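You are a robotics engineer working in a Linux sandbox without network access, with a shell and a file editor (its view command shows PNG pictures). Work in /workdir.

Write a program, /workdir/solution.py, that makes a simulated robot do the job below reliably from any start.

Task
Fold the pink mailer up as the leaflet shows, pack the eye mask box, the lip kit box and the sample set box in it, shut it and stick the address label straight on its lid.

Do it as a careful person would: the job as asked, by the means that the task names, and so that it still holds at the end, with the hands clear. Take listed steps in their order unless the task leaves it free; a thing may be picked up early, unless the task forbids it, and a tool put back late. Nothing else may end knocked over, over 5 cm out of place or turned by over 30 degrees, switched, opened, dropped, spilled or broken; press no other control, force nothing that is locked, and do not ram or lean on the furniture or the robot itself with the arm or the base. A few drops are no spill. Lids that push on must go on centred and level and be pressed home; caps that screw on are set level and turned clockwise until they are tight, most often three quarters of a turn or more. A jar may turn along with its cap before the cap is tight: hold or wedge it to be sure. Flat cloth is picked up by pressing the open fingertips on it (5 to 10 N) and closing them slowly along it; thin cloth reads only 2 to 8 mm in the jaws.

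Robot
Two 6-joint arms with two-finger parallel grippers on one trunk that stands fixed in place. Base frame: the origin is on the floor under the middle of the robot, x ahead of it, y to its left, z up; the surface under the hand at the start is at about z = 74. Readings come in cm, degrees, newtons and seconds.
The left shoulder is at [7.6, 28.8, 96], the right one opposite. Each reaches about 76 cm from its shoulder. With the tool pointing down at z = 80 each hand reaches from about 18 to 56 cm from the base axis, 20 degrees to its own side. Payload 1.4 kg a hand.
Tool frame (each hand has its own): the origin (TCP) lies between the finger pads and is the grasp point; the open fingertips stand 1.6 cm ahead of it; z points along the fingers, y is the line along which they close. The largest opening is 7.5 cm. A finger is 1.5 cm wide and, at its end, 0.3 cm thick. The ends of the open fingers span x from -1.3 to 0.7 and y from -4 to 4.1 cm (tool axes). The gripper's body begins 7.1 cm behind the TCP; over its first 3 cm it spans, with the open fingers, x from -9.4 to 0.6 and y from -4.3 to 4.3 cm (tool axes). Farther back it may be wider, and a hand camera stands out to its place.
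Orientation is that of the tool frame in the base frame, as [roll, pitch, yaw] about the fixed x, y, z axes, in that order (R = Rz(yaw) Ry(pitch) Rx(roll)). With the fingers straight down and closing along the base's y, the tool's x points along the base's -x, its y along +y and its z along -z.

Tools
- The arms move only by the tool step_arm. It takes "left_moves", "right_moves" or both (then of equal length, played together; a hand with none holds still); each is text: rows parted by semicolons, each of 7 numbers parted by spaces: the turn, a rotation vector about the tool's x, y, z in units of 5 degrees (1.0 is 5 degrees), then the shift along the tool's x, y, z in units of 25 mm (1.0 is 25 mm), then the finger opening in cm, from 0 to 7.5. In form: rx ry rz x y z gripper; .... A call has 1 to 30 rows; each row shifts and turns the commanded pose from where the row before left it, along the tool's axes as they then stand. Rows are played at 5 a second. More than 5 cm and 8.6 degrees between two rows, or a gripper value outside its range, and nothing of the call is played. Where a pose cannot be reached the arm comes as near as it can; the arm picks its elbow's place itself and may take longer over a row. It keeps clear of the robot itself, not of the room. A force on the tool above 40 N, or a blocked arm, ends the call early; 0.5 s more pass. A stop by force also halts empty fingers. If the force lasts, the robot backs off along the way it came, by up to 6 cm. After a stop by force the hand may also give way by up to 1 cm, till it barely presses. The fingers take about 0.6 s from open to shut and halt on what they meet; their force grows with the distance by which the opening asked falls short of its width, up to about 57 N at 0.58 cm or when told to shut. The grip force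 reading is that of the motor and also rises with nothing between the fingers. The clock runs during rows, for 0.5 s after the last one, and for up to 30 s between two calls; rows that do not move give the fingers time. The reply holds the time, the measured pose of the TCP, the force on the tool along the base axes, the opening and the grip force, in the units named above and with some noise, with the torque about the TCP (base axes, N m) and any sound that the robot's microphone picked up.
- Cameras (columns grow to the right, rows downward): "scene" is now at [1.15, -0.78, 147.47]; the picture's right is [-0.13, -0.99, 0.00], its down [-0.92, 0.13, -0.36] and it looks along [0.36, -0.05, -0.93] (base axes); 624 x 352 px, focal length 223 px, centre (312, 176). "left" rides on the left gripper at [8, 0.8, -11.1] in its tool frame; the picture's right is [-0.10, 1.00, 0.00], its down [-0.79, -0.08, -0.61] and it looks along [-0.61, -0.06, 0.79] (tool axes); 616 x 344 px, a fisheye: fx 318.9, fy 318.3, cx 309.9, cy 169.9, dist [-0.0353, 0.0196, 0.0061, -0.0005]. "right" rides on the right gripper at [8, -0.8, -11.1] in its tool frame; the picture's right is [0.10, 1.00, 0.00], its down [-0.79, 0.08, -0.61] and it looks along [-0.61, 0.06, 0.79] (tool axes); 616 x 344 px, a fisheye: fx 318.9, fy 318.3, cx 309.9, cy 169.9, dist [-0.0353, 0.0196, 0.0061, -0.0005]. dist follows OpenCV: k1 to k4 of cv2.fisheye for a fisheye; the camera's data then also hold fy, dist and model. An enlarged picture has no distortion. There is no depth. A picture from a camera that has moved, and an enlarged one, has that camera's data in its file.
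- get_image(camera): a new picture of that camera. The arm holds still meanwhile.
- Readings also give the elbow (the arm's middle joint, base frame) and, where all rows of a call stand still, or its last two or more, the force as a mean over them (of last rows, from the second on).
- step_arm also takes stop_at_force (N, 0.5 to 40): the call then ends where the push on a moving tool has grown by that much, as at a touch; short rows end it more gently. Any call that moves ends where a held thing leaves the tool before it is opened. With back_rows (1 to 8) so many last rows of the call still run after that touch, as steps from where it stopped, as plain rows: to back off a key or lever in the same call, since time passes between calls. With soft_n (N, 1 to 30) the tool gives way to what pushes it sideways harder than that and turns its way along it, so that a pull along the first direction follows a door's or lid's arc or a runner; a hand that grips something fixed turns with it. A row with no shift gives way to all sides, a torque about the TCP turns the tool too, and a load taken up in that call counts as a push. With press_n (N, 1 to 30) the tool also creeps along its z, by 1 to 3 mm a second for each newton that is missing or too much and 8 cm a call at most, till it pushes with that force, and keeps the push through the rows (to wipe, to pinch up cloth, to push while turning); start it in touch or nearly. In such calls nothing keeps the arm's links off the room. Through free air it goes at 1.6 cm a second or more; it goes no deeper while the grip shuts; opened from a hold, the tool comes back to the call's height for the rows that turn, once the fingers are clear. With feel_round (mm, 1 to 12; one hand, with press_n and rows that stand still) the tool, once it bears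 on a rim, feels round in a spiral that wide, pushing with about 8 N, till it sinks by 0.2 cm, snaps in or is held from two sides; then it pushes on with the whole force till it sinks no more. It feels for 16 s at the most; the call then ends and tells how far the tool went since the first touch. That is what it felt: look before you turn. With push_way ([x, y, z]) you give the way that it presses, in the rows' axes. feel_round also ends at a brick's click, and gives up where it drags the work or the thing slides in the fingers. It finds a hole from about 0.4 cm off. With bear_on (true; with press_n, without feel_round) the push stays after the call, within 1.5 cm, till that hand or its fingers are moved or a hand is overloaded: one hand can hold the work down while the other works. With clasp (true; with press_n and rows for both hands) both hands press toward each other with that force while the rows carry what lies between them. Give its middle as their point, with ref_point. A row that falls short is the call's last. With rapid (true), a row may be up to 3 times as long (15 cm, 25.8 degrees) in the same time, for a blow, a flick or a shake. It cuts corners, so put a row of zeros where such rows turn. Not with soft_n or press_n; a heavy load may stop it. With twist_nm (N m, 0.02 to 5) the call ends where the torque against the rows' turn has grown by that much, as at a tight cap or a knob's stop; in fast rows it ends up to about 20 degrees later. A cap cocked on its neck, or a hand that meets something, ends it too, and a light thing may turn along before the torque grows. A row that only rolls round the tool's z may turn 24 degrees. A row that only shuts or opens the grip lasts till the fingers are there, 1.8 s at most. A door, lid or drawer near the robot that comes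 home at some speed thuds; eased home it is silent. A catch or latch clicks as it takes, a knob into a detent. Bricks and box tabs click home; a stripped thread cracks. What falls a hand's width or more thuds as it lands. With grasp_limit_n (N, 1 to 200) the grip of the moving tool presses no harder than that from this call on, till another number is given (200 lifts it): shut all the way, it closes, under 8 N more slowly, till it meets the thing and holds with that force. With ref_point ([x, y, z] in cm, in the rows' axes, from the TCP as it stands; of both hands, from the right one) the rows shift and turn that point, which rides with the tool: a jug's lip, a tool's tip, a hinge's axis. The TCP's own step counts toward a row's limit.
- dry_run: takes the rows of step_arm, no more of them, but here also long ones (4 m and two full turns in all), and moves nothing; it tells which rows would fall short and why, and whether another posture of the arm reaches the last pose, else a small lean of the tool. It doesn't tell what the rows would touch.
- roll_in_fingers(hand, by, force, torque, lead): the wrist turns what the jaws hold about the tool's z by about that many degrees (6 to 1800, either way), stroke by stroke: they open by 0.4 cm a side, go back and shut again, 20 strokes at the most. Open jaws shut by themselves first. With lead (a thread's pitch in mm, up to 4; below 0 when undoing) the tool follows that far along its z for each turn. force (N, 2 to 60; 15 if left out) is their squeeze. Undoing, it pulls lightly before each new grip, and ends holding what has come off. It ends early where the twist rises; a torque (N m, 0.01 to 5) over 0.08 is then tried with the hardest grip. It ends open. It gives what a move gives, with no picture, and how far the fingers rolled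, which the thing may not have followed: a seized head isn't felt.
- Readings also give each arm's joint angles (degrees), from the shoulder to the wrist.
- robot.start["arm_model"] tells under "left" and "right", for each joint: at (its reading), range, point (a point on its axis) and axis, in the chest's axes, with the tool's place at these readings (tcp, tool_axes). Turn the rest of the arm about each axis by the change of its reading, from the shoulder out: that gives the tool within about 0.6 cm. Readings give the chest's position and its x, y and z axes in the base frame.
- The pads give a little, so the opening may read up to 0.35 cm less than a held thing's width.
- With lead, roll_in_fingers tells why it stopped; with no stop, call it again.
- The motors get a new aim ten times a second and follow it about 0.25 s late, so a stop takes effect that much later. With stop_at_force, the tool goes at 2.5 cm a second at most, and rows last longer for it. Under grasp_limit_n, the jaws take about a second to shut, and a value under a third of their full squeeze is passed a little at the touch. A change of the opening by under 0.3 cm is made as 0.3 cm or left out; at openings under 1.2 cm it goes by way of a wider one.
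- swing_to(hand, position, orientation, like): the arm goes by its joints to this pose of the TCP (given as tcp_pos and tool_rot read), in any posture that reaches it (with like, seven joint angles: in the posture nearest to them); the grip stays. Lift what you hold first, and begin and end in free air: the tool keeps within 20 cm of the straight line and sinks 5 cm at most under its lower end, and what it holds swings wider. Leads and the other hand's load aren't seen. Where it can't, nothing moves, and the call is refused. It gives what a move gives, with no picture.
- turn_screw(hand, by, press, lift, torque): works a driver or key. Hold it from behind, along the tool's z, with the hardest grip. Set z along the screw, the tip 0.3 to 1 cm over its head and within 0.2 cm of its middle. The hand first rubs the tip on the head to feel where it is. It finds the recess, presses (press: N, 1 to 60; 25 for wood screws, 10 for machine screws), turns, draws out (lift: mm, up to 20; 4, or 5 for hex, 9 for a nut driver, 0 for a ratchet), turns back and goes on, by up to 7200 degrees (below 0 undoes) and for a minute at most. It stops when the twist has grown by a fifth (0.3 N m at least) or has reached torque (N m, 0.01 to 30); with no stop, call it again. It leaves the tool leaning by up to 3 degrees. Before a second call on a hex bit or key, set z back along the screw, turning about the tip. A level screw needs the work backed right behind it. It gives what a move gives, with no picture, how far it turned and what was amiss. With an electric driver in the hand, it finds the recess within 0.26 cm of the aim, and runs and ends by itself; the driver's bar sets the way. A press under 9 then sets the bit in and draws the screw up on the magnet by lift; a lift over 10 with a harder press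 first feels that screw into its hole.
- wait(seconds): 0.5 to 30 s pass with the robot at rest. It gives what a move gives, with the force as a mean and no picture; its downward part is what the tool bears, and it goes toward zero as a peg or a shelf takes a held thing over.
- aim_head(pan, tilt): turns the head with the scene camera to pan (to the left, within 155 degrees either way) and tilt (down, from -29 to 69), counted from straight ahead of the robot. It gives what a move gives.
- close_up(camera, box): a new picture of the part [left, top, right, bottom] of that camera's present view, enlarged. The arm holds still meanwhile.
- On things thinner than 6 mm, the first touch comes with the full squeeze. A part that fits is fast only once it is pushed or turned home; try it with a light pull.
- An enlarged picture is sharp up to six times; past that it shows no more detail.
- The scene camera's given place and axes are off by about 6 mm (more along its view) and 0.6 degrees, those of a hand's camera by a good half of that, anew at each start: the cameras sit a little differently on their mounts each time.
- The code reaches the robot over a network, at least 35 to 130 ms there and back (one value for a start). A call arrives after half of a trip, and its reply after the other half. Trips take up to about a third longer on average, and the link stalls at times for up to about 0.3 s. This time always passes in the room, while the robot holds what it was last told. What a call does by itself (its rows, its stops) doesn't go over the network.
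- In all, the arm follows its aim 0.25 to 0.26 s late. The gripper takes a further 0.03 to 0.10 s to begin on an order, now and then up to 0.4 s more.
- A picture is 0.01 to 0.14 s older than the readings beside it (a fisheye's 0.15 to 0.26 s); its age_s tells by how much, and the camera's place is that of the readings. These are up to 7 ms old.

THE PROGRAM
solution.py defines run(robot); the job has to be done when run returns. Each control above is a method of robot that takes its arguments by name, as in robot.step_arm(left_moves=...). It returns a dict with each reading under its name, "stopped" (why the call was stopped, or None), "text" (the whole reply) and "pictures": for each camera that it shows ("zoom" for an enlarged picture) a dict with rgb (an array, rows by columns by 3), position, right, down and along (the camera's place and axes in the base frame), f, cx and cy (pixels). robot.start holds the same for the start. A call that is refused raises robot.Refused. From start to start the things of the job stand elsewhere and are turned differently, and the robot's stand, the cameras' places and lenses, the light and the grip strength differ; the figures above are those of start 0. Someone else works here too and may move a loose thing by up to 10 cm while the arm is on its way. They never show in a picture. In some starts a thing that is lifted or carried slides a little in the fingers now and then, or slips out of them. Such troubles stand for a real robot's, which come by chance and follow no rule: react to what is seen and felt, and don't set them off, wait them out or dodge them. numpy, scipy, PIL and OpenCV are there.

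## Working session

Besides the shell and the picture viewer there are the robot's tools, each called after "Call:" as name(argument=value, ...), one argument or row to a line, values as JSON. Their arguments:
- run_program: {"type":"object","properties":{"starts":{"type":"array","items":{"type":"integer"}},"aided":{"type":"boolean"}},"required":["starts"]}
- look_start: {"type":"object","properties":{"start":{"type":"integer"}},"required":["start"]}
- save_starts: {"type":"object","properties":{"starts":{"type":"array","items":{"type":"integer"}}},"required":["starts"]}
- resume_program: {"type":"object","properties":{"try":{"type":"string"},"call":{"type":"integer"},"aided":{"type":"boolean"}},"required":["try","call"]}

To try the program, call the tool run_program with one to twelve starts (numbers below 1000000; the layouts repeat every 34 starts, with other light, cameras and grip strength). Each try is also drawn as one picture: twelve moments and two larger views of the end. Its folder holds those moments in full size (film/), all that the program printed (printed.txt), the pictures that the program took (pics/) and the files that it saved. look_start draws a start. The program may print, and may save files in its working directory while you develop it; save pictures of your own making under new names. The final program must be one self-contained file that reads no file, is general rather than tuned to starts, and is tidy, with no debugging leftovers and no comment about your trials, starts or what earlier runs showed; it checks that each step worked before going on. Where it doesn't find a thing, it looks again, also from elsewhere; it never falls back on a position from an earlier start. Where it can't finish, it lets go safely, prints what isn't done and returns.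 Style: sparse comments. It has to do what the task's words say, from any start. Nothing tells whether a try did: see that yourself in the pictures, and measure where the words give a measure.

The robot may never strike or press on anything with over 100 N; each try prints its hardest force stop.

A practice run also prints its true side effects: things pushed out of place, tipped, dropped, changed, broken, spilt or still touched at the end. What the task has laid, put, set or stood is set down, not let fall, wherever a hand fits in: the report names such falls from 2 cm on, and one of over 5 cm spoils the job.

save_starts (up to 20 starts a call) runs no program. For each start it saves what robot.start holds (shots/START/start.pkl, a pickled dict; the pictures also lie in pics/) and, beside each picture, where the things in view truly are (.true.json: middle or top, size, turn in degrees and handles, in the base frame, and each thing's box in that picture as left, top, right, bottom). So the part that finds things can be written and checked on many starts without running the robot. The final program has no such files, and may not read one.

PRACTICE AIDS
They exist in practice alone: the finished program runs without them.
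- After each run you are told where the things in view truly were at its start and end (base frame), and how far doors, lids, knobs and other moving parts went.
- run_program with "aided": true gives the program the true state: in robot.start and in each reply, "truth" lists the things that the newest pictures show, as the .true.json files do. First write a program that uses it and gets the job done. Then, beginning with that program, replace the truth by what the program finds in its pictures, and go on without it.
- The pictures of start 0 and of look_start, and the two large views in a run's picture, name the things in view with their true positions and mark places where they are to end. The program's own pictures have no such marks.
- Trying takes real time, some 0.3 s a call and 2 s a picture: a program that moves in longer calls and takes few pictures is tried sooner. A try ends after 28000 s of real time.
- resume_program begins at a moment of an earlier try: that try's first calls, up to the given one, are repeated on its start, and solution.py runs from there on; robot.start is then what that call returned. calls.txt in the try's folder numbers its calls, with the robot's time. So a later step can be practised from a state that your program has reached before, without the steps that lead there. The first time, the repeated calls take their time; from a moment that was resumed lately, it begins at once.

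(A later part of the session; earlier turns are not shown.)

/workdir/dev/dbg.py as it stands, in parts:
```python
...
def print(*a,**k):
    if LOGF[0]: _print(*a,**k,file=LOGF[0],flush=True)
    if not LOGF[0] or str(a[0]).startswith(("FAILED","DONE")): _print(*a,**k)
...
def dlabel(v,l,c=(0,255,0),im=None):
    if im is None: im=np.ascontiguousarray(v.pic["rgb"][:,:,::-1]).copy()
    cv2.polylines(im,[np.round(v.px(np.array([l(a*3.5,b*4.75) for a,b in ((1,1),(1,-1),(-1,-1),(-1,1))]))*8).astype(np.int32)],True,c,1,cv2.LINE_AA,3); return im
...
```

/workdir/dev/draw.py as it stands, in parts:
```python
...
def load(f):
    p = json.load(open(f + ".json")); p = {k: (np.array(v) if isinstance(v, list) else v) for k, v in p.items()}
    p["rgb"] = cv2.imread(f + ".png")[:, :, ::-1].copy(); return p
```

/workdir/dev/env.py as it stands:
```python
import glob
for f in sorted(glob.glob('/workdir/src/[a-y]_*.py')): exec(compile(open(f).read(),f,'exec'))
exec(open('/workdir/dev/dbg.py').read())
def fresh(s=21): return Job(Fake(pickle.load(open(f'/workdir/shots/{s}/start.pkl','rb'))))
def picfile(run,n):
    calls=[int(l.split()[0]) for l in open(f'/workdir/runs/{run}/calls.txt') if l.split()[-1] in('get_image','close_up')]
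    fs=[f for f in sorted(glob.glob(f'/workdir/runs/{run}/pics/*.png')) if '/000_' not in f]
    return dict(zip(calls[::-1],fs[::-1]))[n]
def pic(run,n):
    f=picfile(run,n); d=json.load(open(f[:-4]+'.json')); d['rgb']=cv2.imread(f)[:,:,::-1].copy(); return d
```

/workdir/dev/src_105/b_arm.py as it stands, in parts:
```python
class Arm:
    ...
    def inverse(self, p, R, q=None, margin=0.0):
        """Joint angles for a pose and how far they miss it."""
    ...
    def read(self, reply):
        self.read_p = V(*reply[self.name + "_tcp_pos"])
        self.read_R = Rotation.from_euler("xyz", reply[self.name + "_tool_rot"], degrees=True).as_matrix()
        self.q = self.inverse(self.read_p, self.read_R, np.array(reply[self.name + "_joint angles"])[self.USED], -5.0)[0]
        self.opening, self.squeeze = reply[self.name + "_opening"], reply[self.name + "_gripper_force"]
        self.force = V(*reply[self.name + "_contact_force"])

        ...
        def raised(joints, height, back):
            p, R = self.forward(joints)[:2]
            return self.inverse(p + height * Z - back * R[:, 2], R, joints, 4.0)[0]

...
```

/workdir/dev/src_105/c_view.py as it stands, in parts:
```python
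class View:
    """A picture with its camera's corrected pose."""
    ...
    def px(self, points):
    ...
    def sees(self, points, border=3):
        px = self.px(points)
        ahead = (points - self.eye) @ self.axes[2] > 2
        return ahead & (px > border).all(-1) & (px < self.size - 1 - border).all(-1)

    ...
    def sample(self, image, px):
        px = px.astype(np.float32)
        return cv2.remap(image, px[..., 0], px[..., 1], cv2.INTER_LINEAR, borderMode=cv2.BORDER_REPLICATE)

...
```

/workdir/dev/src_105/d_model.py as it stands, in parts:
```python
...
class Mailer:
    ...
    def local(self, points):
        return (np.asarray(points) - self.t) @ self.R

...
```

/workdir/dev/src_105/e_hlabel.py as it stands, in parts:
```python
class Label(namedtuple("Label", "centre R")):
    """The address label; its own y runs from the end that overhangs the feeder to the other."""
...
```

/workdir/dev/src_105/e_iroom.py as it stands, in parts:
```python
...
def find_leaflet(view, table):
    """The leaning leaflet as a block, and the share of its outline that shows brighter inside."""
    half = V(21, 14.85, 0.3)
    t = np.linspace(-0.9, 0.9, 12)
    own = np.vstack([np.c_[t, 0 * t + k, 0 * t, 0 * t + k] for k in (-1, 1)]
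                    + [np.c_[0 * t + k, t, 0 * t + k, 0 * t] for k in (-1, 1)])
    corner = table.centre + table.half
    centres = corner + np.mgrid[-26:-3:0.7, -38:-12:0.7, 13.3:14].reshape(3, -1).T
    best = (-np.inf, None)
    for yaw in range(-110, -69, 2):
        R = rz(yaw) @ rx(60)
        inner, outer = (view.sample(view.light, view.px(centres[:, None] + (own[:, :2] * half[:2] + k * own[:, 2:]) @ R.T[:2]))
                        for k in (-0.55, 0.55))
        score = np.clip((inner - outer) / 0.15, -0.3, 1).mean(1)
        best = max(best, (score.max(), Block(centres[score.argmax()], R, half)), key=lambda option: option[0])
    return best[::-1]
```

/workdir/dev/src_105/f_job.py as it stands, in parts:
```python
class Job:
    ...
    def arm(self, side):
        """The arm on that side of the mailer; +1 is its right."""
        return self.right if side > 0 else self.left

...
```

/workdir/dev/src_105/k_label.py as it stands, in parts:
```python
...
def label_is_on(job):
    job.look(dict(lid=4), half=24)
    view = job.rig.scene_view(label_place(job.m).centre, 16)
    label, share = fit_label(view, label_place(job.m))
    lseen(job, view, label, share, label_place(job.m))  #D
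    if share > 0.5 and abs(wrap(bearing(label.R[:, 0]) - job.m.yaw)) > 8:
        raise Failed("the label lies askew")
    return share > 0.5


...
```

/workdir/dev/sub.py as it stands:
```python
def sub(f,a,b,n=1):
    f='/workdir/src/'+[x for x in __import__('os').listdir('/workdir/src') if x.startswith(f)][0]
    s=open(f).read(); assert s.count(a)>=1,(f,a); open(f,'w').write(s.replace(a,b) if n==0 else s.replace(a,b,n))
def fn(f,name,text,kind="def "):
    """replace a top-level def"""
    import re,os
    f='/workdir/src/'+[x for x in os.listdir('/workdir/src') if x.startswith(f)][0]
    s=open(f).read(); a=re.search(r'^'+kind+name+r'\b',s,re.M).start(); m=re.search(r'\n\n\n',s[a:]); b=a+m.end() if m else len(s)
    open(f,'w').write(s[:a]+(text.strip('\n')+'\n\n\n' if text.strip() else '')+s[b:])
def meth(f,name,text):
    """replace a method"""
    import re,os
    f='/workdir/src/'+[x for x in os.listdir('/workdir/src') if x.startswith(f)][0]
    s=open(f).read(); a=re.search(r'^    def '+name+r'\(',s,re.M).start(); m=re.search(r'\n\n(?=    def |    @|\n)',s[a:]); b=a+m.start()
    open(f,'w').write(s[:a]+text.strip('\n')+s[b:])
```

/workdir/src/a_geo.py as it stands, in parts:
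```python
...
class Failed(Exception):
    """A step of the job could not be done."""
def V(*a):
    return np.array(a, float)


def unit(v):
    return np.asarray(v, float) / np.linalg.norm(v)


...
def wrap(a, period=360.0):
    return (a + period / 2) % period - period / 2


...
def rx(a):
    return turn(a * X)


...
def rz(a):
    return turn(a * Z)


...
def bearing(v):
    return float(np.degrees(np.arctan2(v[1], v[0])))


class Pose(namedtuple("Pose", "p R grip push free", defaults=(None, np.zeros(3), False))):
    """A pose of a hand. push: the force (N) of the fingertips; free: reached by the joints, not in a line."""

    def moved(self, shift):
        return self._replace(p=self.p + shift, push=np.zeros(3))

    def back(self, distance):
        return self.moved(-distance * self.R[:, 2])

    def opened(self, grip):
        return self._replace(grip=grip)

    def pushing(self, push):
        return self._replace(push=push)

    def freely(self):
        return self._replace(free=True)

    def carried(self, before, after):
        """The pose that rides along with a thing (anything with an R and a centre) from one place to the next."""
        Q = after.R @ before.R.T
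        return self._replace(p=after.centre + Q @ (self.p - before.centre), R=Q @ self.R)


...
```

View /workdir/m1.png

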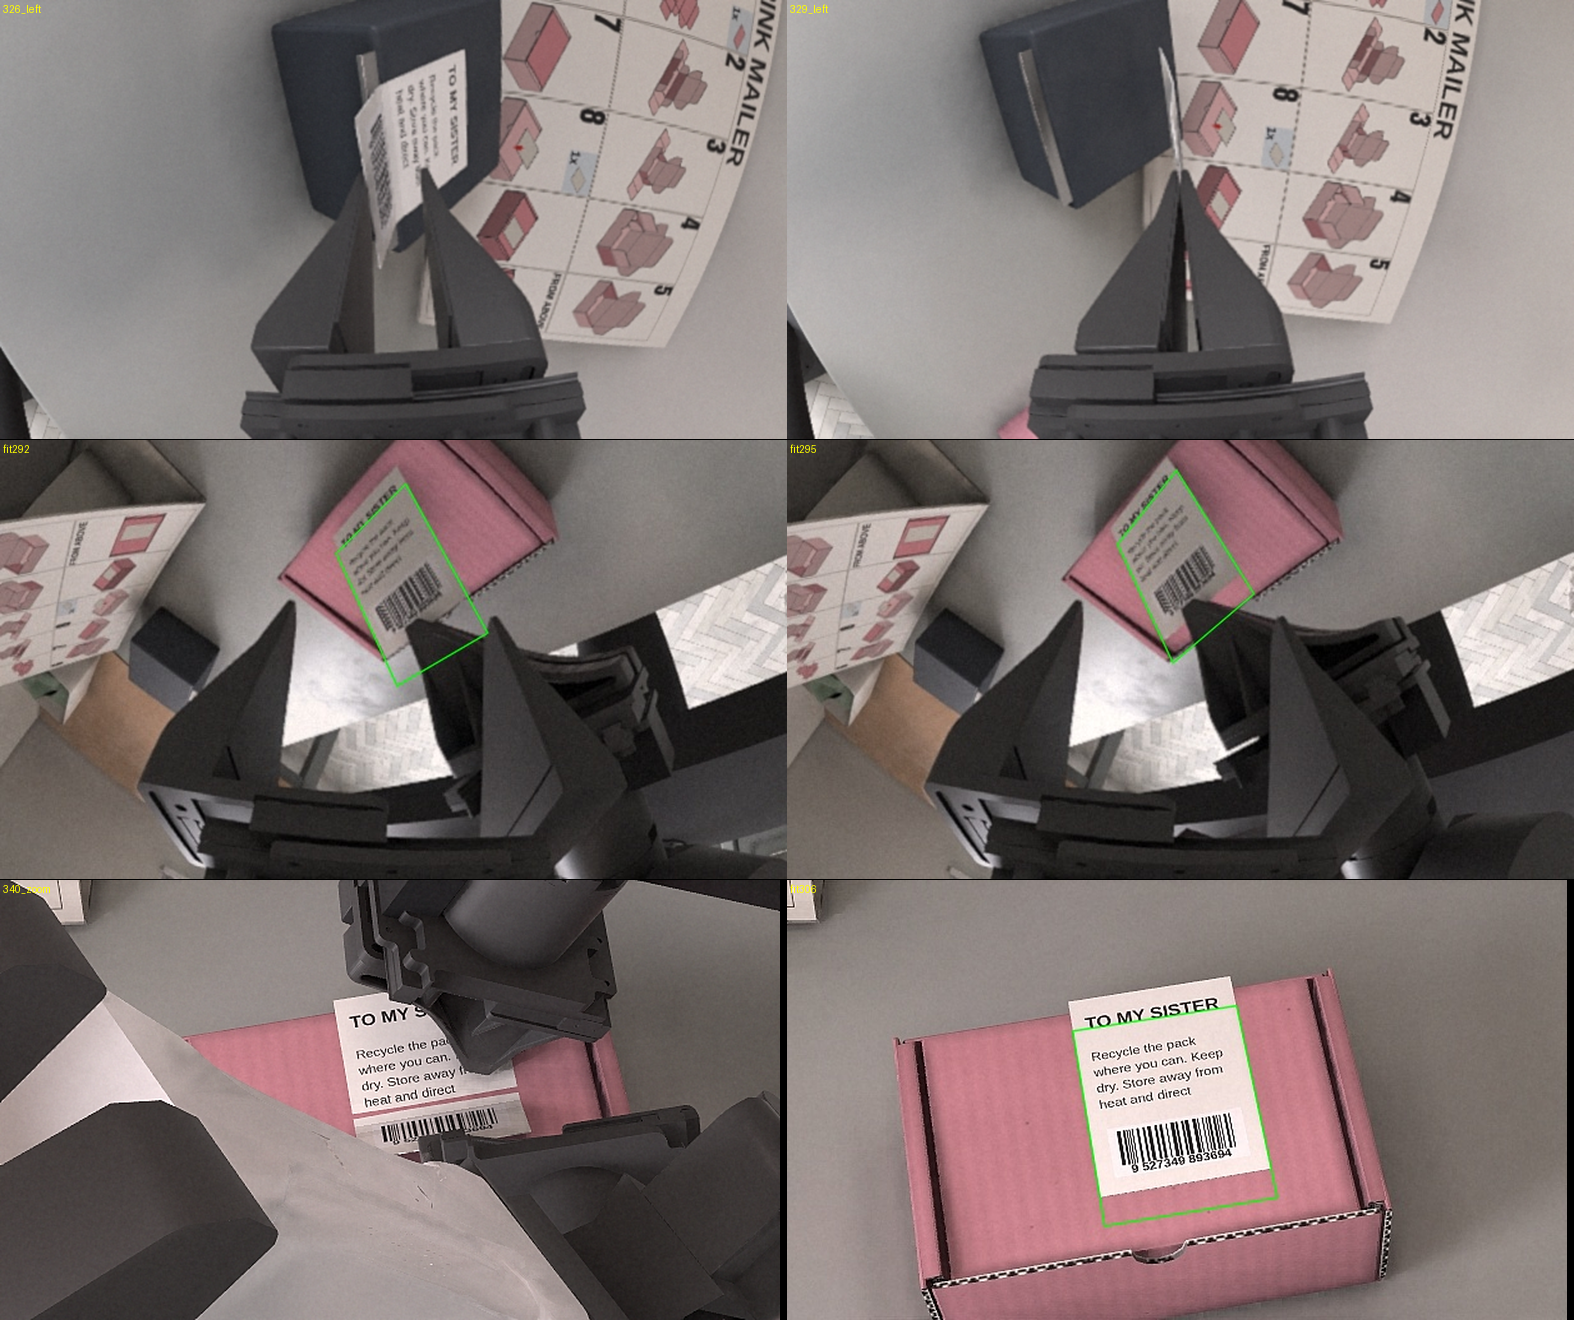

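```bash
cd /workdir && cat src/e_hlabel.py; python - <<'P'
import glob,re,numpy as np
for f in sorted(glob.glob('runs/09[05]_*/log.txt')+glob.glob('runs/10[4578]_*/log.txt')):
    t=open(f).read(); L=re.findall(r'LABEL (\d+) .*share (\S+) off \[(.*?)\].*\[\(\[(.*?)\], (\S+),',t)
    M=re.findall(r'laid M=\(\[(.*?)\],(\S+?),',t)
    if len(L)<3 or not M: continue
    c=np.array(M[-1][0].split(','),float); y=np.radians(float(M[-1][1])); d=np.array(L[-1][3].split(','),float)-c
    print(f.split('/')[1],' | '.join(f"{l[1]} "+','.join('%.1f'%float(x) for x in l[2].split()) for l in L),'true uv %.1f %.1f yaw %d'%(d[0]*np.cos(y)+d[1]*np.sin(y),-d[0]*np.sin(y)+d[1]*np.cos(y),float(L[-1][4])-float(M[-1][1])))
P
```

```text
class Label(namedtuple("Label", "centre R")):
    """The address label; its own y runs from the end that overhangs the feeder to the other."""
    HALF = V(3.5, 4.75)
    HEIGHT, PINCH = 7.5, -3.55

    def __call__(self, x, y, z=0.0):
        return self.centre + self.R @ V(x, y, z)

    def raised(self, angle, y):
        """With its near end turned up about the line across it at y."""
        R = self.R @ rx(-angle)
        return Label(self(0, y) - R @ V(0, y, 0), R)

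    def carried(self, before, after):
        return Label(*Pose(*self).carried(before, after)[:2])

    @property
    def blocks(self):
        """The feeder and the label on it."""
        return [Block(self(0, 3.55, -self.HEIGHT / 2), self.R, V(6, 5.9, self.HEIGHT / 2)),
                Block(self.centre, self.R, V(*self.HALF, 0.1))]


def find_label(view):
    """Coarse pose of the white label on its dark feeder, and how well (up to 1) it matches."""
    plan = Plan(view, TABLE + Label.HEIGHT, (2, 72), (12, 78), 0.4)
    light = table_colour(view)[2]
    bright = cv2.morphologyEx(plan.light, cv2.MORPH_CLOSE, np.ones((3, 3), np.uint8))
    seen = plan.seen & ~view.hidden(plan.points)
    white = np.clip((bright - cv2.medianBlur(np.uint8(40 * bright), 51) / 40) / 0.15, 0.5, 1) * (seen & (bright > light - 0.3))
    white, dark = np.float32(white), np.float32(seen & (plan.light < light - 0.5))
    grid = np.stack(np.meshgrid(*[np.arange(-11.2, 11.3, 0.4)] * 2), -1)
    best = (-np.inf,)
    for yaw in range(-180, 180, 5):
        own = grid @ rz(yaw)[:2, :2]
        beyond = (np.abs(own) - Label.HALF).max(-1)
        parts = ((white, beyond < -0.3), (dark, (beyond > 0.4) & (np.abs(own - (0, 3.55)).max(-1) < 5.6)),
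                 (seen - dark, (np.abs(own[..., 0]) > 6.6) & (np.abs(own[..., 0]) < 8) & (np.abs(own[..., 1] - 3.5) < 5)))
        shares = [cv2.matchTemplate(image, (shape / shape.sum()).astype(np.float32), cv2.TM_CCORR) for image, shape in parts]
        _, score, _, cell = cv2.minMaxLoc(shares[0] * shares[1] * np.minimum(0.6 + shares[2], 1))
        best = max(best, (score, *(plan.xy(cell) + 11.2), yaw))
    return Label(V(*best[1:3], TABLE + Label.HEIGHT), rz(best[3])), best[0]


def fit_label(view, start, rise=0.05, droop=0.1, reaches=(1.5, 1.0, 0.6, 0.3)):
    """Fit the label to its white outline: the label and the share of the outline found."""
    t = np.linspace(-0.9, 0.9, 16)
    own = np.vstack([np.c_[t, 0 * t + k, 0 * t, 0 * t + k] for k in (-1, 1)]
                    + [np.c_[0 * t + k, t, 0 * t + k, 0 * t] for k in (-1, 1)])
    rim, outward = np.c_[own[:, :2] * Label.HALF, 0 * own[:, 0]], np.c_[own[:, 2:], 0 * own[:, 0]]
    white = np.log(view.rgb.min(-1))
    label, x, info = start, np.zeros(5), np.diag(V(2, 2, rise, 8, droop) ** -2.0)
    for reach in reaches:
        steps = np.arange(-reach - 0.3, reach + 0.31, 0.05)
        points = label.centre + (rim[:, None] + steps[:, None] * outward[:, None]) @ label.R.T
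        line = view.sample(white, view.px(points))
        inside, outside, slope = line[:, :-12], line[:, 12:], line[:, 4:-8] - line[:, 8:-4]
        edge = (inside > np.percentile(line[:, :4], 70) - 0.3) & (inside - outside > 0.12)
        score = np.where(edge, slope, 0) * np.exp(-0.5 * (steps[6:-6] / reach) ** 2)
        found = (score.max(1) > 0.04) & view.sees(points[:, -1])
        if found.sum() < 8:
            return start, 0.0
        offset = steps[6:-6][score.argmax(1)][found]
        sight = rim + (label.centre - view.eye) @ label.R
        parallax = -(outward * sight).sum(1) / sight[:, 2]
        J = np.c_[outward[:, :2], parallax, np.radians(np.cross(rim, outward)[:, 2]),
                  np.radians(Label.PINCH - rim[:, 1]) * parallax][found]
        step = np.zeros(5)
        for _ in range(6):
            weight = 100 / (1 + ((offset - J @ step) / (0.4 * reach)) ** 2) ** 2
            step = np.linalg.solve(J.T @ (J * weight[:, None]) + info, J.T @ (weight * offset) - info @ x)
        x += step
        label = Label(start(*x[:3]), start.R @ rz(x[3])).raised(x[4], Label.PINCH)
    label_droop[0] = x  #D
    return label, (np.abs(offset - J @ step) < 0.2).mean() * found.mean()


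090_start14 0.81 0.1,0.2,0.4 | 0.84 -0.0,0.1,0.1 | 1.0 -0.1,-0.3,0.0 true uv 2.0 -0.1 yaw 0
090_start17 0.8 0.2,0.3,0.3 | 0.81 0.1,-0.1,0.1 | 1.0 0.0,-0.5,0.0 true uv 2.1 -0.3 yaw 0
095_start20 0.88 -0.0,0.4,0.2 | 0.88 0.1,0.1,0.0 | 1.0 -0.5,-0.5,0.0 true uv 1.6 -0.3 yaw -1
095_start23 0.7 -0.1,0.6,0.2 | 0.69 0.1,-0.2,0.1 | 1.0 -0.2,-0.2,0.0 true uv 1.9 -0.1 yaw -1
095_start32 0.69 -0.0,-0.6,0.3 | 0.75 0.3,-0.3,0.2 | 1.0 -0.7,0.3,0.0 true uv 1.4 0.6 yaw 1
095_start33 0.78 -0.2,0.2,0.5 | 0.62 0.1,-0.2,0.2 | 1.0 -0.0,-0.1,0.0 true uv 2.0 0.1 yaw 1
095_start39 0.64 -1.0,0.6,-0.0 | 0.61 -0.1,0.2,-0.1 | 1.0 -0.0,-0.7,0.0 true uv 2.1 -0.5 yaw 0
095_start45 0.7 -1.0,-0.2,0.2 | 0.67 0.1,-0.1,0.1 | 1.0 0.1,-0.4,0.0 true uv 2.1 -0.1 yaw 0
095_start46 0.56 -0.7,-0.5,0.1 | 0.59 0.0,-0.0,-0.0 | 1.0 0.2,-0.3,0.0 true uv 2.2 -0.2 yaw 0
104_start0 0.83 -1.4,1.0,-0.1 | 0.77 0.1,-0.2,0.2 | 1.0 0.2,-0.9,0.0 true uv 2.2 -0.6 yaw 1
105_start21 0.83 0.2,0.7,0.5 | 0.94 -0.1,0.3,0.0 | 1.0 -0.0,-0.3,0.0 true uv 2.0 -0.1 yaw -1
105_start22 0.67 0.2,0.4,0.1 | 0.53 0.2,-0.4,0.2 | 1.0 -0.1,0.1,0.0 true uv 1.9 0.3 yaw 1
105_start24 0.77 -0.6,0.5,0.4 | 0.78 -0.1,0.0,0.1 | 1.0 -0.2,-0.2,0.0 true uv 1.8 -0.0 yaw -1
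105_start25 0.75 -1.0,0.3,0.1 | 0.72 -0.1,0.1,0.0 | 1.0 0.1,-0.7,0.0 true uv 2.0 -0.5 yaw 1
105_start26 0.77 0.1,0.3,0.2 | 0.7 0.2,-0.4,0.3 | 1.0 -0.0,-0.0,0.0 true uv 2.0 0.2 yaw 2
105_start27 0.86 -0.5,0.1,0.1 | 0.8 -0.0,-0.0,0.1 | 1.0 -0.0,-0.6,0.0 true uv 2.1 -0.3 yaw 0
105_start30 0.89 0.3,0.2,0.3 | 0.84 0.1,-0.1,0.2 | 1.0 0.0,-0.2,0.0 true uv 2.0 -0.1 yaw 0
105_start50 0.72 -1.1,-0.1,0.1 | 0.72 0.1,-0.0,0.1 | 1.0 0.1,-0.1,0.0 true uv 2.1 -0.2 yaw -1
105_start62 0.64 -0.8,-0.4,0.1 | 0.62 -0.2,0.1,-0.1 | 1.0 -0.1,-0.2,0.0 true uv 1.9 -0.0 yaw 0
105_start63 0.73 -0.8,0.3,0.1 | 0.88 0.0,0.1,-0.2 | 1.0 0.3,-0.8,0.0 true uv 2.2 -0.5 yaw 0
105_start65 0.66 -0.6,0.0,0.1 | 0.69 0.0,-0.0,0.1 | 1.0 -0.3,-0.2,0.0 true uv 1.8 0.1 yaw 1
105_start71 0.67 -0.3,-0.3,0.3 | 0.72 0.2,-0.1,0.2 | 1.0 -0.0,-0.3,0.0 true uv 2.0 -0.1 yaw 0
107_start106 0.8 -0.4,-0.7,0.3 | 0.83 0.1,-0.1,0.2 | 1.0 -0.3,-0.2,0.0 true uv 1.7 -0.0 yaw 0
107_start108 0.78 -0.6,0.0,0.2 | 0.78 0.0,0.0,0.0 | 1.0 0.3,-0.3,0.0 true uv 2.2 -0.1 yaw 1
108_start112 0.75 0.2,-0.0,0.3 | 0.75 0.0,-0.1,0.1 | 1.0 -0.2,-0.1,0.0 true uv 1.8 0.1 yaw 1
108_start113 0.69 -1.2,0.3,0.3 | 0.64 0.1,-0.1,0.1 | 1.0 0.2,-0.5,0.0 true uv 2.1 -0.3 yaw 1
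108_start114 0.75 -0.6,0.0,0.2 | 0.73 0.2,-0.1,0.1 | 1.0 -0.2,-0.5,0.0 true uv 1.8 -0.4 yaw -1
108_start115 0.88 -0.2,0.1,0.1 | 0.88 -0.1,0.1,0.2 | 1.0 -0.4,-0.3,0.0 true uv 1.6 -0.2 yaw 0
108_start116 0.62 0.3,-1.6,0.6 | 0.62 0.2,0.2,0.1 | 0.64 -0.5,-0.0,-0.0 true uv 1.6 1.5 yaw 0
108_start117 0.81 -0.4,-0.1,0.2 | 0.88 0.3,0.0,0.2 | 1.0 -0.0,-0.3,0.0 true uv 2.0 -0.2 yaw 0
108_start118 0.69 -0.8,0.3,0.1 | 0.72 0.1,-0.0,0.1 | 1.0 0.0,-0.4,0.0 true uv 2.0 -0.3 yaw 1
108_start119 0.94 0.3,0.4,0.3 | 0.86 0.1,-0.1,0.2 | 1.0 -0.3,-0.4,0.0 true uv 1.7 -0.2 yaw -1
108_start120 0.83 0.2,-0.1,0.3 | 0.83 0.0,-0.0,0.1 | 1.0 -0.1,-0.3,0.0 true uv 2.0 -0.1 yaw 0
108_start121 0.72 -0.6,-0.3,0.5 | 0.81 0.2,-0.1,0.3 | 1.0 -0.0,-0.2,0.0 true uv 2.0 -0.1 yaw 0
108_start122 0.67 -0.2,0.1,0.2 | 0.7 0.1,-0.3,0.2 | 1.0 -0.2,-0.1,0.0 true uv 1.8 0.0 yaw 1
108_start123 0.89 0.5,0.5,0.2 | 0.89 0.0,0.0,0.0 | 1.0 -0.2,-0.4,0.0 true uv 1.8 -0.1 yaw 0
```

```bash
cd /workdir && cat > dev/lab_set.py <<'P'
import sys; sys.path.insert(0,'/workdir/dev')
from env import *
import os
def cases():
    out=[]
    for f in sorted(glob.glob('/workdir/runs/1[01]*/log.txt')):
        r=f.split('/')[-2]; t=open(f).read()
        if not os.path.isdir(f[:-7]+'pics') or not os.path.exists(f[:-7]+'stick_label.pkl'): continue
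        L=re.findall(r'LABEL (\d+) \[(.*?)\] (\S+) share (\S+) off \[(.*?)\] \[(.*?)\] \[\(\[(.*?)\], (\S+),',t)
        M=re.findall(r'laid M=\(\[(.*?)\],(\S+?),',t)
        if len(L)<3 or not M: continue
        job,_=load(f[:-7]+'stick_label.pkl',None); arm=job.right
        for l in L:
            p=pic(r,int(l[0])); x=np.array(l[5].split(),float); c=np.array(l[1].split(),float); hand=p.get('model')=='fisheye'
            if hand:
                A=np.array([p['right'],p['down'],p['along']]); mount=np.array([unit([0.10,1,0]),unit([-0.79,0.08,-0.61]),unit([-0.61,0.06,0.79])])
                u,_,vt=np.linalg.svd(A.T@mount); arm.read_R=u@vt; arm.read_p=V(*p['position'])-arm.read_R@V(8,-0.8,-11.1); arm.q=arm.inverse(arm.read_p,arm.read_R)[0]
            v=View(p,job.rig,arm if hand else None); R=rz(float(l[2]))@rx(-42*hand)@rz(-x[3]); exp=Label(c-R@np.array(l[4].split(),float),R)
            out.append((r,int(l[0]),v,exp,hand,np.array(l[6].split(','),float),float(l[7])))
    return out
P
cat > /tmp/t4.py <<'P'
exec(open('/workdir/dev/lab_set.py').read())
C=cases(); src=open('/workdir/src/e_hlabel.py').read(); src=src[src.index('def fit_label'):]
def variant(k,w):
    s=src.replace("np.log(view.rgb.min(-1))",f"np.log(view.rgb.min(-1))-{k}*view.red")
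    if w: s=s.replace("np.arange(-reach - 0.3, reach + 0.31, 0.05)","np.arange(-reach - 0.3, reach + 1.31, 0.05)").replace("        inside, outside, slope =",f"        line=cv2.morphologyEx(line,cv2.MORPH_CLOSE,np.ones((1,{w}),np.uint8))[:,:-20]; steps=steps[:-20]\n        inside, outside, slope =")
    g=dict(globals()); exec(s,g); return g['fit_label']
for k,w in ((0,0),(1,0),(0,19),(1,19),(2,19)):
    F=variant(k,w); bad=0; sh=[]; dv=[]; dy=[]; who=set()
    for r,n,v,exp,hand,tc,ty in C:
        if r=='108_start116' and n>292: exp=Label(exp(0,1.4),exp.R)
        res=[]
        for d in ((0,0),(0,.9),(0,-.9),(.8,0),(-.8,0),(.6,-.6)):
            l,s=F(v,Label(exp(*d),exp.R),*((0.2,3) if hand else ())); res.append(np.r_[(l(0,4.75)-exp(0,4.75))@exp.R,wrap(bearing(l.R[:,0])-ty),s])
        res=np.array(res); med=np.median(res,0); b=(np.abs(res-med)[:,:2].max(1)>0.4).sum(); bad+=b; sh.append(res[0,4]); dy.append(res[0,3]); dv.append(res[0,1])
        if b: who.add(f"{r[:3]}_{r[9:]}:{n}")
    print(k,w,'bad',bad,'of',6*len(C),'share',np.percentile(sh,(0,10,50)),'yaw',np.mean(dy).round(2),np.std(dy).round(2),np.abs(dy).max().round(1),'dv',np.min(dv).round(1),np.max(dv).round(1),sorted(who)[:6])
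P
python /tmp/t4.py
```

```text
0 0 bad 40 of 486 share [0.56 0.69 0.83] yaw 0.05 0.66 2.4 dv -1.3 0.7 ['104_0:310', '104_0:324', '105_21:301', '105_22:307', '105_22:310', '105_24:304']
1 0 bad 20 of 486 share [0.7  0.72 0.84] yaw 0.11 0.66 2.3 dv -0.9 0.9 ['104_0:310', '104_0:324', '105_21:301', '105_22:307', '105_24:304', '105_25:296']
0 19 bad 20 of 486 share [0.53 0.66 0.8 ] yaw 0.12 0.66 2.4 dv -0.9 1.0 ['104_0:310', '104_0:324', '105_22:307', '105_22:310', '105_25:296', '105_26:285']
1 19 bad 8 of 486 share [0.53 0.7  0.84] yaw 0.14 0.66 2.4 dv -0.8 1.1 ['104_0:310', '104_0:324', '105_25:296', '105_50:300', '105_63:335', '108_113:330']
2 19 bad 6 of 486 share [0.52 0.7  0.81] yaw 0.12 0.67 2.3 dv -0.8 1.1 ['104_0:310', '104_0:324', '105_25:296', '105_63:335', '108_113:330']
```

```bash
cd /workdir && sed -i '/^for k,w in/,$d' /tmp/t4.py && cat >> /tmp/t4.py <<'P'
F=variant(1.5,19); ims=[]
for r,n,v,exp,hand,tc,ty in C:
    tag=f"{r[:3]}_{r[9:]}:{n}"
    if tag in('104_0:310','104_0:324','105_25:296','105_63:335','108_113:330','108_116:292'):
        im=None; out=[]
        big=dict(v.pic); 
        for d in ((0,0),(0,.9),(0,-.9),(.8,0),(-.8,0),(.6,-.6)):
            l,s=F(v,Label(exp(*d),exp.R),*((0.2,3) if hand else ())); im=dlabel(v,l,(0,255,0) if d==(0,0) else (0,0,255),im); out.append(f"{((l(0,4.75)-exp(0,4.75))@exp.R)[:2].round(1)}{s:.2f}")
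        print(tag,*out); c=v.px(exp.centre).astype(int); h=80 if hand else 120; c=np.clip(c,h,v.size-h).astype(int); ims.append(cv2.resize(im[c[1]-h:c[1]+h,c[0]-h:c[0]+h],(400,400)))
cv2.imwrite('/workdir/m1.png',np.vstack([np.hstack(ims[:3]),np.hstack(ims[3:])]))
P
python /tmp/t4.py
```

```text
104_0:310 [-1.7  1.1]0.72 [-1.7  1. ]0.84 [-1.7  1. ]0.81 [1.4 1.3]0.22 [-1.7  1. ]0.81 [-1.7  1.1]0.77
104_0:324 [ 0.2 -0.8]1.00 [0.2 2. ]0.52 [ 0.2 -0.8]1.00 [ 0.2 -0.8]1.00 [ 0.2 -0.9]1.00 [ 0.2 -0.8]1.00
105_25:296 [-1.1  0.2]0.69 [-1.1  0.2]0.69 [-1.1  0.2]0.69 [1.6 0.1]0.16 [-1.1  0.2]0.69 [-1.1  0.2]0.70
105_63:335 [ 0.2 -0.7]1.00 [0.2 2.1]0.48 [ 0.2 -0.7]1.00 [ 0.2 -0.7]1.00 [ 0.2 -0.7]1.00 [ 0.2 -0.7]1.00
108_113:330 [-1.2  0.2]0.77 [-1.2  0.2]0.77 [-1.2  0.2]0.77 [3.2 0.3]0.23 [-1.2  0.2]0.77 [0.5 0.3]0.25
108_116:292 [0.1 0.6]0.77 [0.1 0.5]0.77 [0.3 0.3]0.73 [0.1 0.6]0.77 [0.1 0.5]0.77 [0.2 0.3]0.73
```

View /workdir/m1.png

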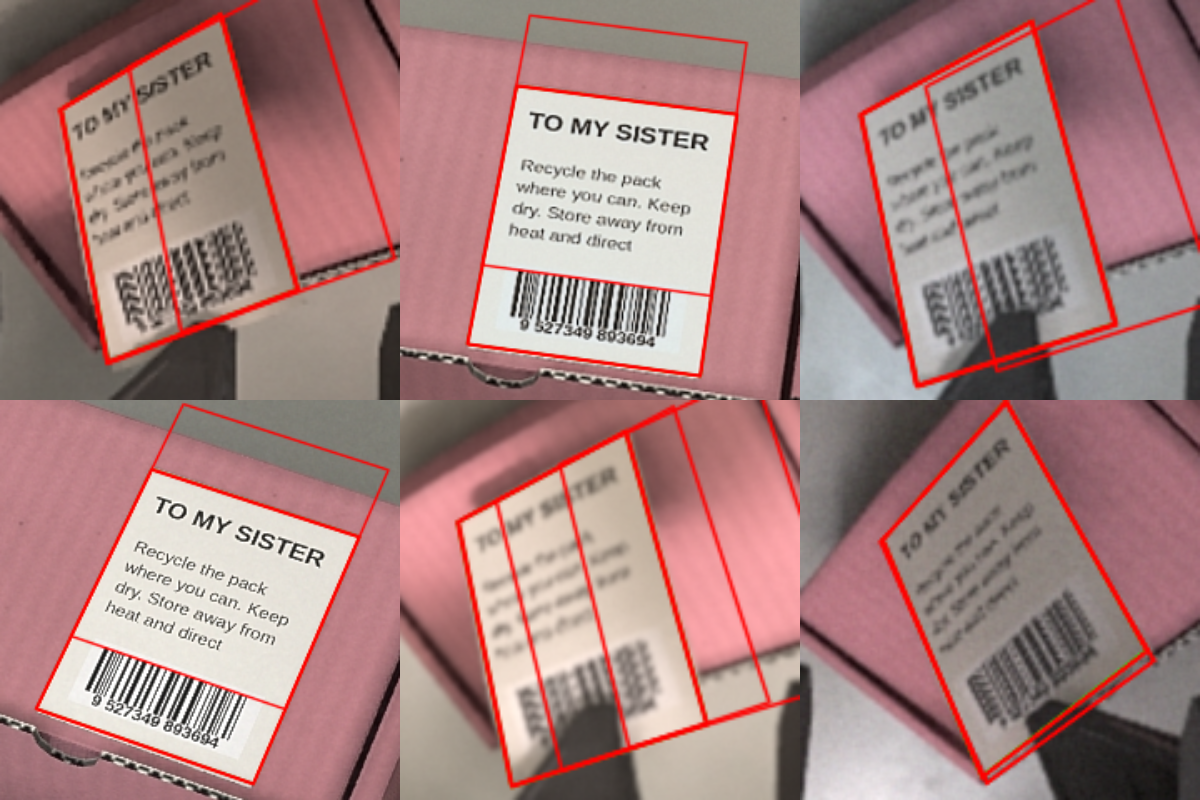

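```bash
cd /workdir && cat > /tmp/ed.py <<'P'
exec(open('/workdir/dev/sub.py').read())
fn('e_h','fit_label','''
def trace_label(view, white, start, rise, droop):
    """Fit the label to its outline in an image of whiteness: the label and the share of the outline found."""
    own = square_outline(16)
    rim, outward = np.c_[own[:, :2] * Label.HALF, 0 * own[:, 0]], np.c_[own[:, 2:], 0 * own[:, 0]]
    label, x, info = start, np.zeros(5), np.diag(V(2, 2, rise, 8, droop) ** -2.0)
    for reach in (1.2, 0.9, 0.6, 0.3):
        steps = np.arange(-reach - 0.3, reach + 1.31, 0.05)
        points = label.centre + (rim[:, None] + steps[:, None] * outward[:, None]) @ label.R.T
        # Closing wipes out the print.
        line = cv2.morphologyEx(view.sample(white, view.px(points)), cv2.MORPH_CLOSE, np.ones((1, 19), np.uint8))[:, :-20]
        inside, outside, slope = line[:, :-12], line[:, 12:], line[:, 4:-8] - line[:, 8:-4]
        edge = (inside > np.percentile(line[:, :4], 70) - 0.3) & (inside - outside > 0.12)
        score = np.where(edge, slope, 0) * np.exp(-0.5 * (steps[6:-26] / reach) ** 2)
        found = (score.max(1) > 0.04) & view.sees(points[:, -21])
        if found.sum() < 8:
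            return start, 0.0
        offset = steps[6 + score.argmax(1)][found]
        sight = rim + (label.centre - view.eye) @ label.R
        parallax = -(outward * sight).sum(1) / sight[:, 2]
        J = np.c_[outward[:, :2], parallax, np.radians(np.cross(rim, outward)[:, 2]),
                  np.radians(Label.PINCH - rim[:, 1]) * parallax][found]
        step = np.zeros(5)
        for _ in range(6):
            weight = 100 / (1 + ((offset - J @ step) / (0.4 * reach)) ** 2) ** 2
            step = np.linalg.solve(J.T @ (J * weight[:, None]) + info, J.T @ (weight * offset) - info @ x)
        x += step
        label = Label(start(*x[:3]), start.R @ rz(x[3])).raised(x[4], Label.PINCH)
    label_droop[0] = x  #D
    return label, (np.abs(offset - J @ step) < 0.2).mean() * found.mean()


def fit_label(view, start, rise=0.05, droop=0.1):
    """The best fit of the label from several places round the start."""
    white = np.log(view.rgb.min(-1)) - 1.5 * view.red
    starts = [Label(start(x, y), start.R) for x in (0, -1.2, 1.2) for y in (0, -1, 1)]
    return max((trace_label(view, white, label, rise, droop) for label in starts), key=lambda fit: fit[1])
''')
sub('e_i','''    t = np.linspace(-0.9, 0.9, 12)
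    own = np.vstack([np.c_[t, 0 * t + k, 0 * t, 0 * t + k] for k in (-1, 1)]
                    + [np.c_[0 * t + k, t, 0 * t + k, 0 * t] for k in (-1, 1)])
''','''    own = square_outline(12)
''')
sub('a_g','''class Pose(''','''def square_outline(count):
    """Rows of a point and its outward normal, that many on each side of the square from -1 to 1."""
    sides = V(*[(t, k, 0, k) for k in (-1, 1) for t in np.linspace(-0.9, 0.9, count)])
    return np.vstack([sides, sides[:, [1, 0, 3, 2]]])


class Pose(''')
sub('k_l','''    if share > 0.5 and abs(wrap(bearing(label.R[:, 0]) - job.m.yaw)) > 8:
        raise Failed("the label lies askew")''','''    if share > 0.5 and (abs(wrap(bearing(label.R[:, 0]) - job.m.yaw)) > 8 or abs(job.m.local(label.centre)[1]) > 1.5):
        raise Failed("the label does not lie straight within the lid")''')
P
python /tmp/ed.py; cat > /tmp/t5.py <<'P'
exec(open('/workdir/dev/lab_set.py').read())
C=cases(); bad=0; sh=[]; dy=[]; dv=[]; who=set(); t0=time.time()
for r,n,v,exp,hand,tc,ty in C:
    if r=='108_start116' and n>292: exp=Label(exp(0,1.4),exp.R)
    res=[]
    for d in ((0,0),(0,.9),(0,-.9),(.8,0),(-.8,0),(.6,-.6)):
        l,s=fit_label(v,Label(exp(*d),exp.R),*((0.2,3) if hand else ())); res.append(np.r_[(l(0,4.75)-exp(0,4.75))@exp.R,wrap(bearing(l.R[:,0])-ty),s])
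    res=np.array(res); med=np.median(res,0); b=(np.abs(res-med)[:,:2].max(1)>0.4).sum(); bad+=b; sh.append(res[0,4]); dy.append(res[0,3]); dv.append(res[0,1])
    if b: who.add(f"{r[:3]}_{r[9:]}:{n}"); print(r,n,res[:,[0,1,4]].ravel())
print('bad',bad,'of',6*len(C),'share',np.percentile(sh,(0,10,50)),'yaw',np.mean(dy).round(2),np.std(dy).round(2),np.abs(dy).max().round(1),'dv',np.min(dv).round(1),np.max(dv).round(1),(time.time()-t0)/6/len(C))
# feeder views
rows=[]
for f in sorted(glob.glob('/workdir/runs/10[4578]*/log.txt')):
    r=f.split('/')[-2]; t=open(f).read()
    if not os.path.isdir(f[:-7]+'pics') or not os.path.exists(f[:-7]+'stick_label.pkl'): continue
    job,_=load(f[:-7]+'stick_label.pkl',None); arm=job.left
    for l in re.findall(r'LABEL (\d+) \[(.*?)\] (\S+) share (\S+) \[',t):
        p=pic(r,int(l[0])); A=np.array([p['right'],p['down'],p['along']]); mount=np.array([unit([-0.10,1,0]),unit([-0.79,-0.08,-0.61]),unit([-0.61,-0.06,0.79])])
        u,_,vt=np.linalg.svd(A.T@mount); arm.read_R=u@vt; arm.read_p=V(*p['position'])-arm.read_R@V(8,0.8,-11.1); arm.q=arm.inverse(arm.read_p,arm.read_R)[0]
        v=View(p,job.rig,arm); old=Label(np.array(l[1].split(),float),rz(float(l[2]))); new,s=fit_label(v,Label(old(.3,-.3),old.R),0.5)
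        rows.append((float(l[3]),s,*((new.centre-old.centre)@old.R),wrap(bearing(new.R[:,0])-float(l[2]))))
rows=np.array(rows); g=rows[:,0]>0.45; print(g.sum(),np.percentile(rows[g],(0,10,50,90,100),axis=0)); print(np.sort(rows[~g,1]))
P
python /tmp/t5.py
```

```text
bad 0 of 486 share [0.58 0.7  0.84] yaw 0.12 0.65 2.4 dv -0.8 1.1 0.049022674560546875
54 [[ 0.47  0.48 -1.09 -0.07 -0.12 -3.19]
 [ 0.73  0.74 -0.02  0.01 -0.07 -0.2 ]
 [ 0.95  0.95  0.01  0.04 -0.03 -0.03]
 [ 1.    1.    0.04  0.1  -0.    0.16]
 [ 1.    1.    0.08  0.17  0.05  0.36]]
[0.   0.   0.   0.   0.   0.   0.   0.   0.   0.   0.   0.   0.   0.   0.   0.   0.   0.25 0.25 0.27 0.27 0.27 0.31 0.31 0.36 0.39 0.47]
```

```bash
cd /workdir && sed -i '/^C=cases/,/^# feeder/d' /tmp/t5.py && sed -i 's/^rows=\[\]/rows=[]; ims=[]/; s/^        rows.append(\(.*\))$/        rows.append(\1)\n        if (rows[-1][0]>0.45 and (s<0.66 or abs(rows[-1][2])>0.3)) or (rows[-1][0]<0.45 and s>0.35): print(r,l[0],np.array(rows[-1])); ims.append(cv2.resize(dlabel(v,new,(0,0,255),dlabel(v,old)),None,fx=.8,fy=.8))/' /tmp/t5.py && echo "ims+= [0*ims[0]]*(-len(ims)%3); cv2.imwrite('/workdir/m1.png',np.vstack([np.hstack(ims[i:i+3]) for i in range(0,len(ims),3)]))" >> /tmp/t5.py && python /tmp/t5.py | grep start
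```

```text
104_start0 300 [ 0.47  0.48 -1.09 -0.05  0.05 -3.19]
105_start26 280 [ 0.27  0.47  0.5   2.52 -3.17  1.22]
107_start106 292 [ 0.67  0.66  0.01  0.04 -0.05 -0.11]
107_start106 294 [ 0.52  0.52  0.04  0.04 -0.05 -0.18]
108_start112 285 [ 0.27  0.36  1.71  2.03 -2.72 -0.25]
108_start121 281 [ 0.62  0.61  0.04  0.09 -0.07 -0.16]
108_start121 286 [ 0.28  0.39 -1.63  1.68 -2.01 -1.92]
```

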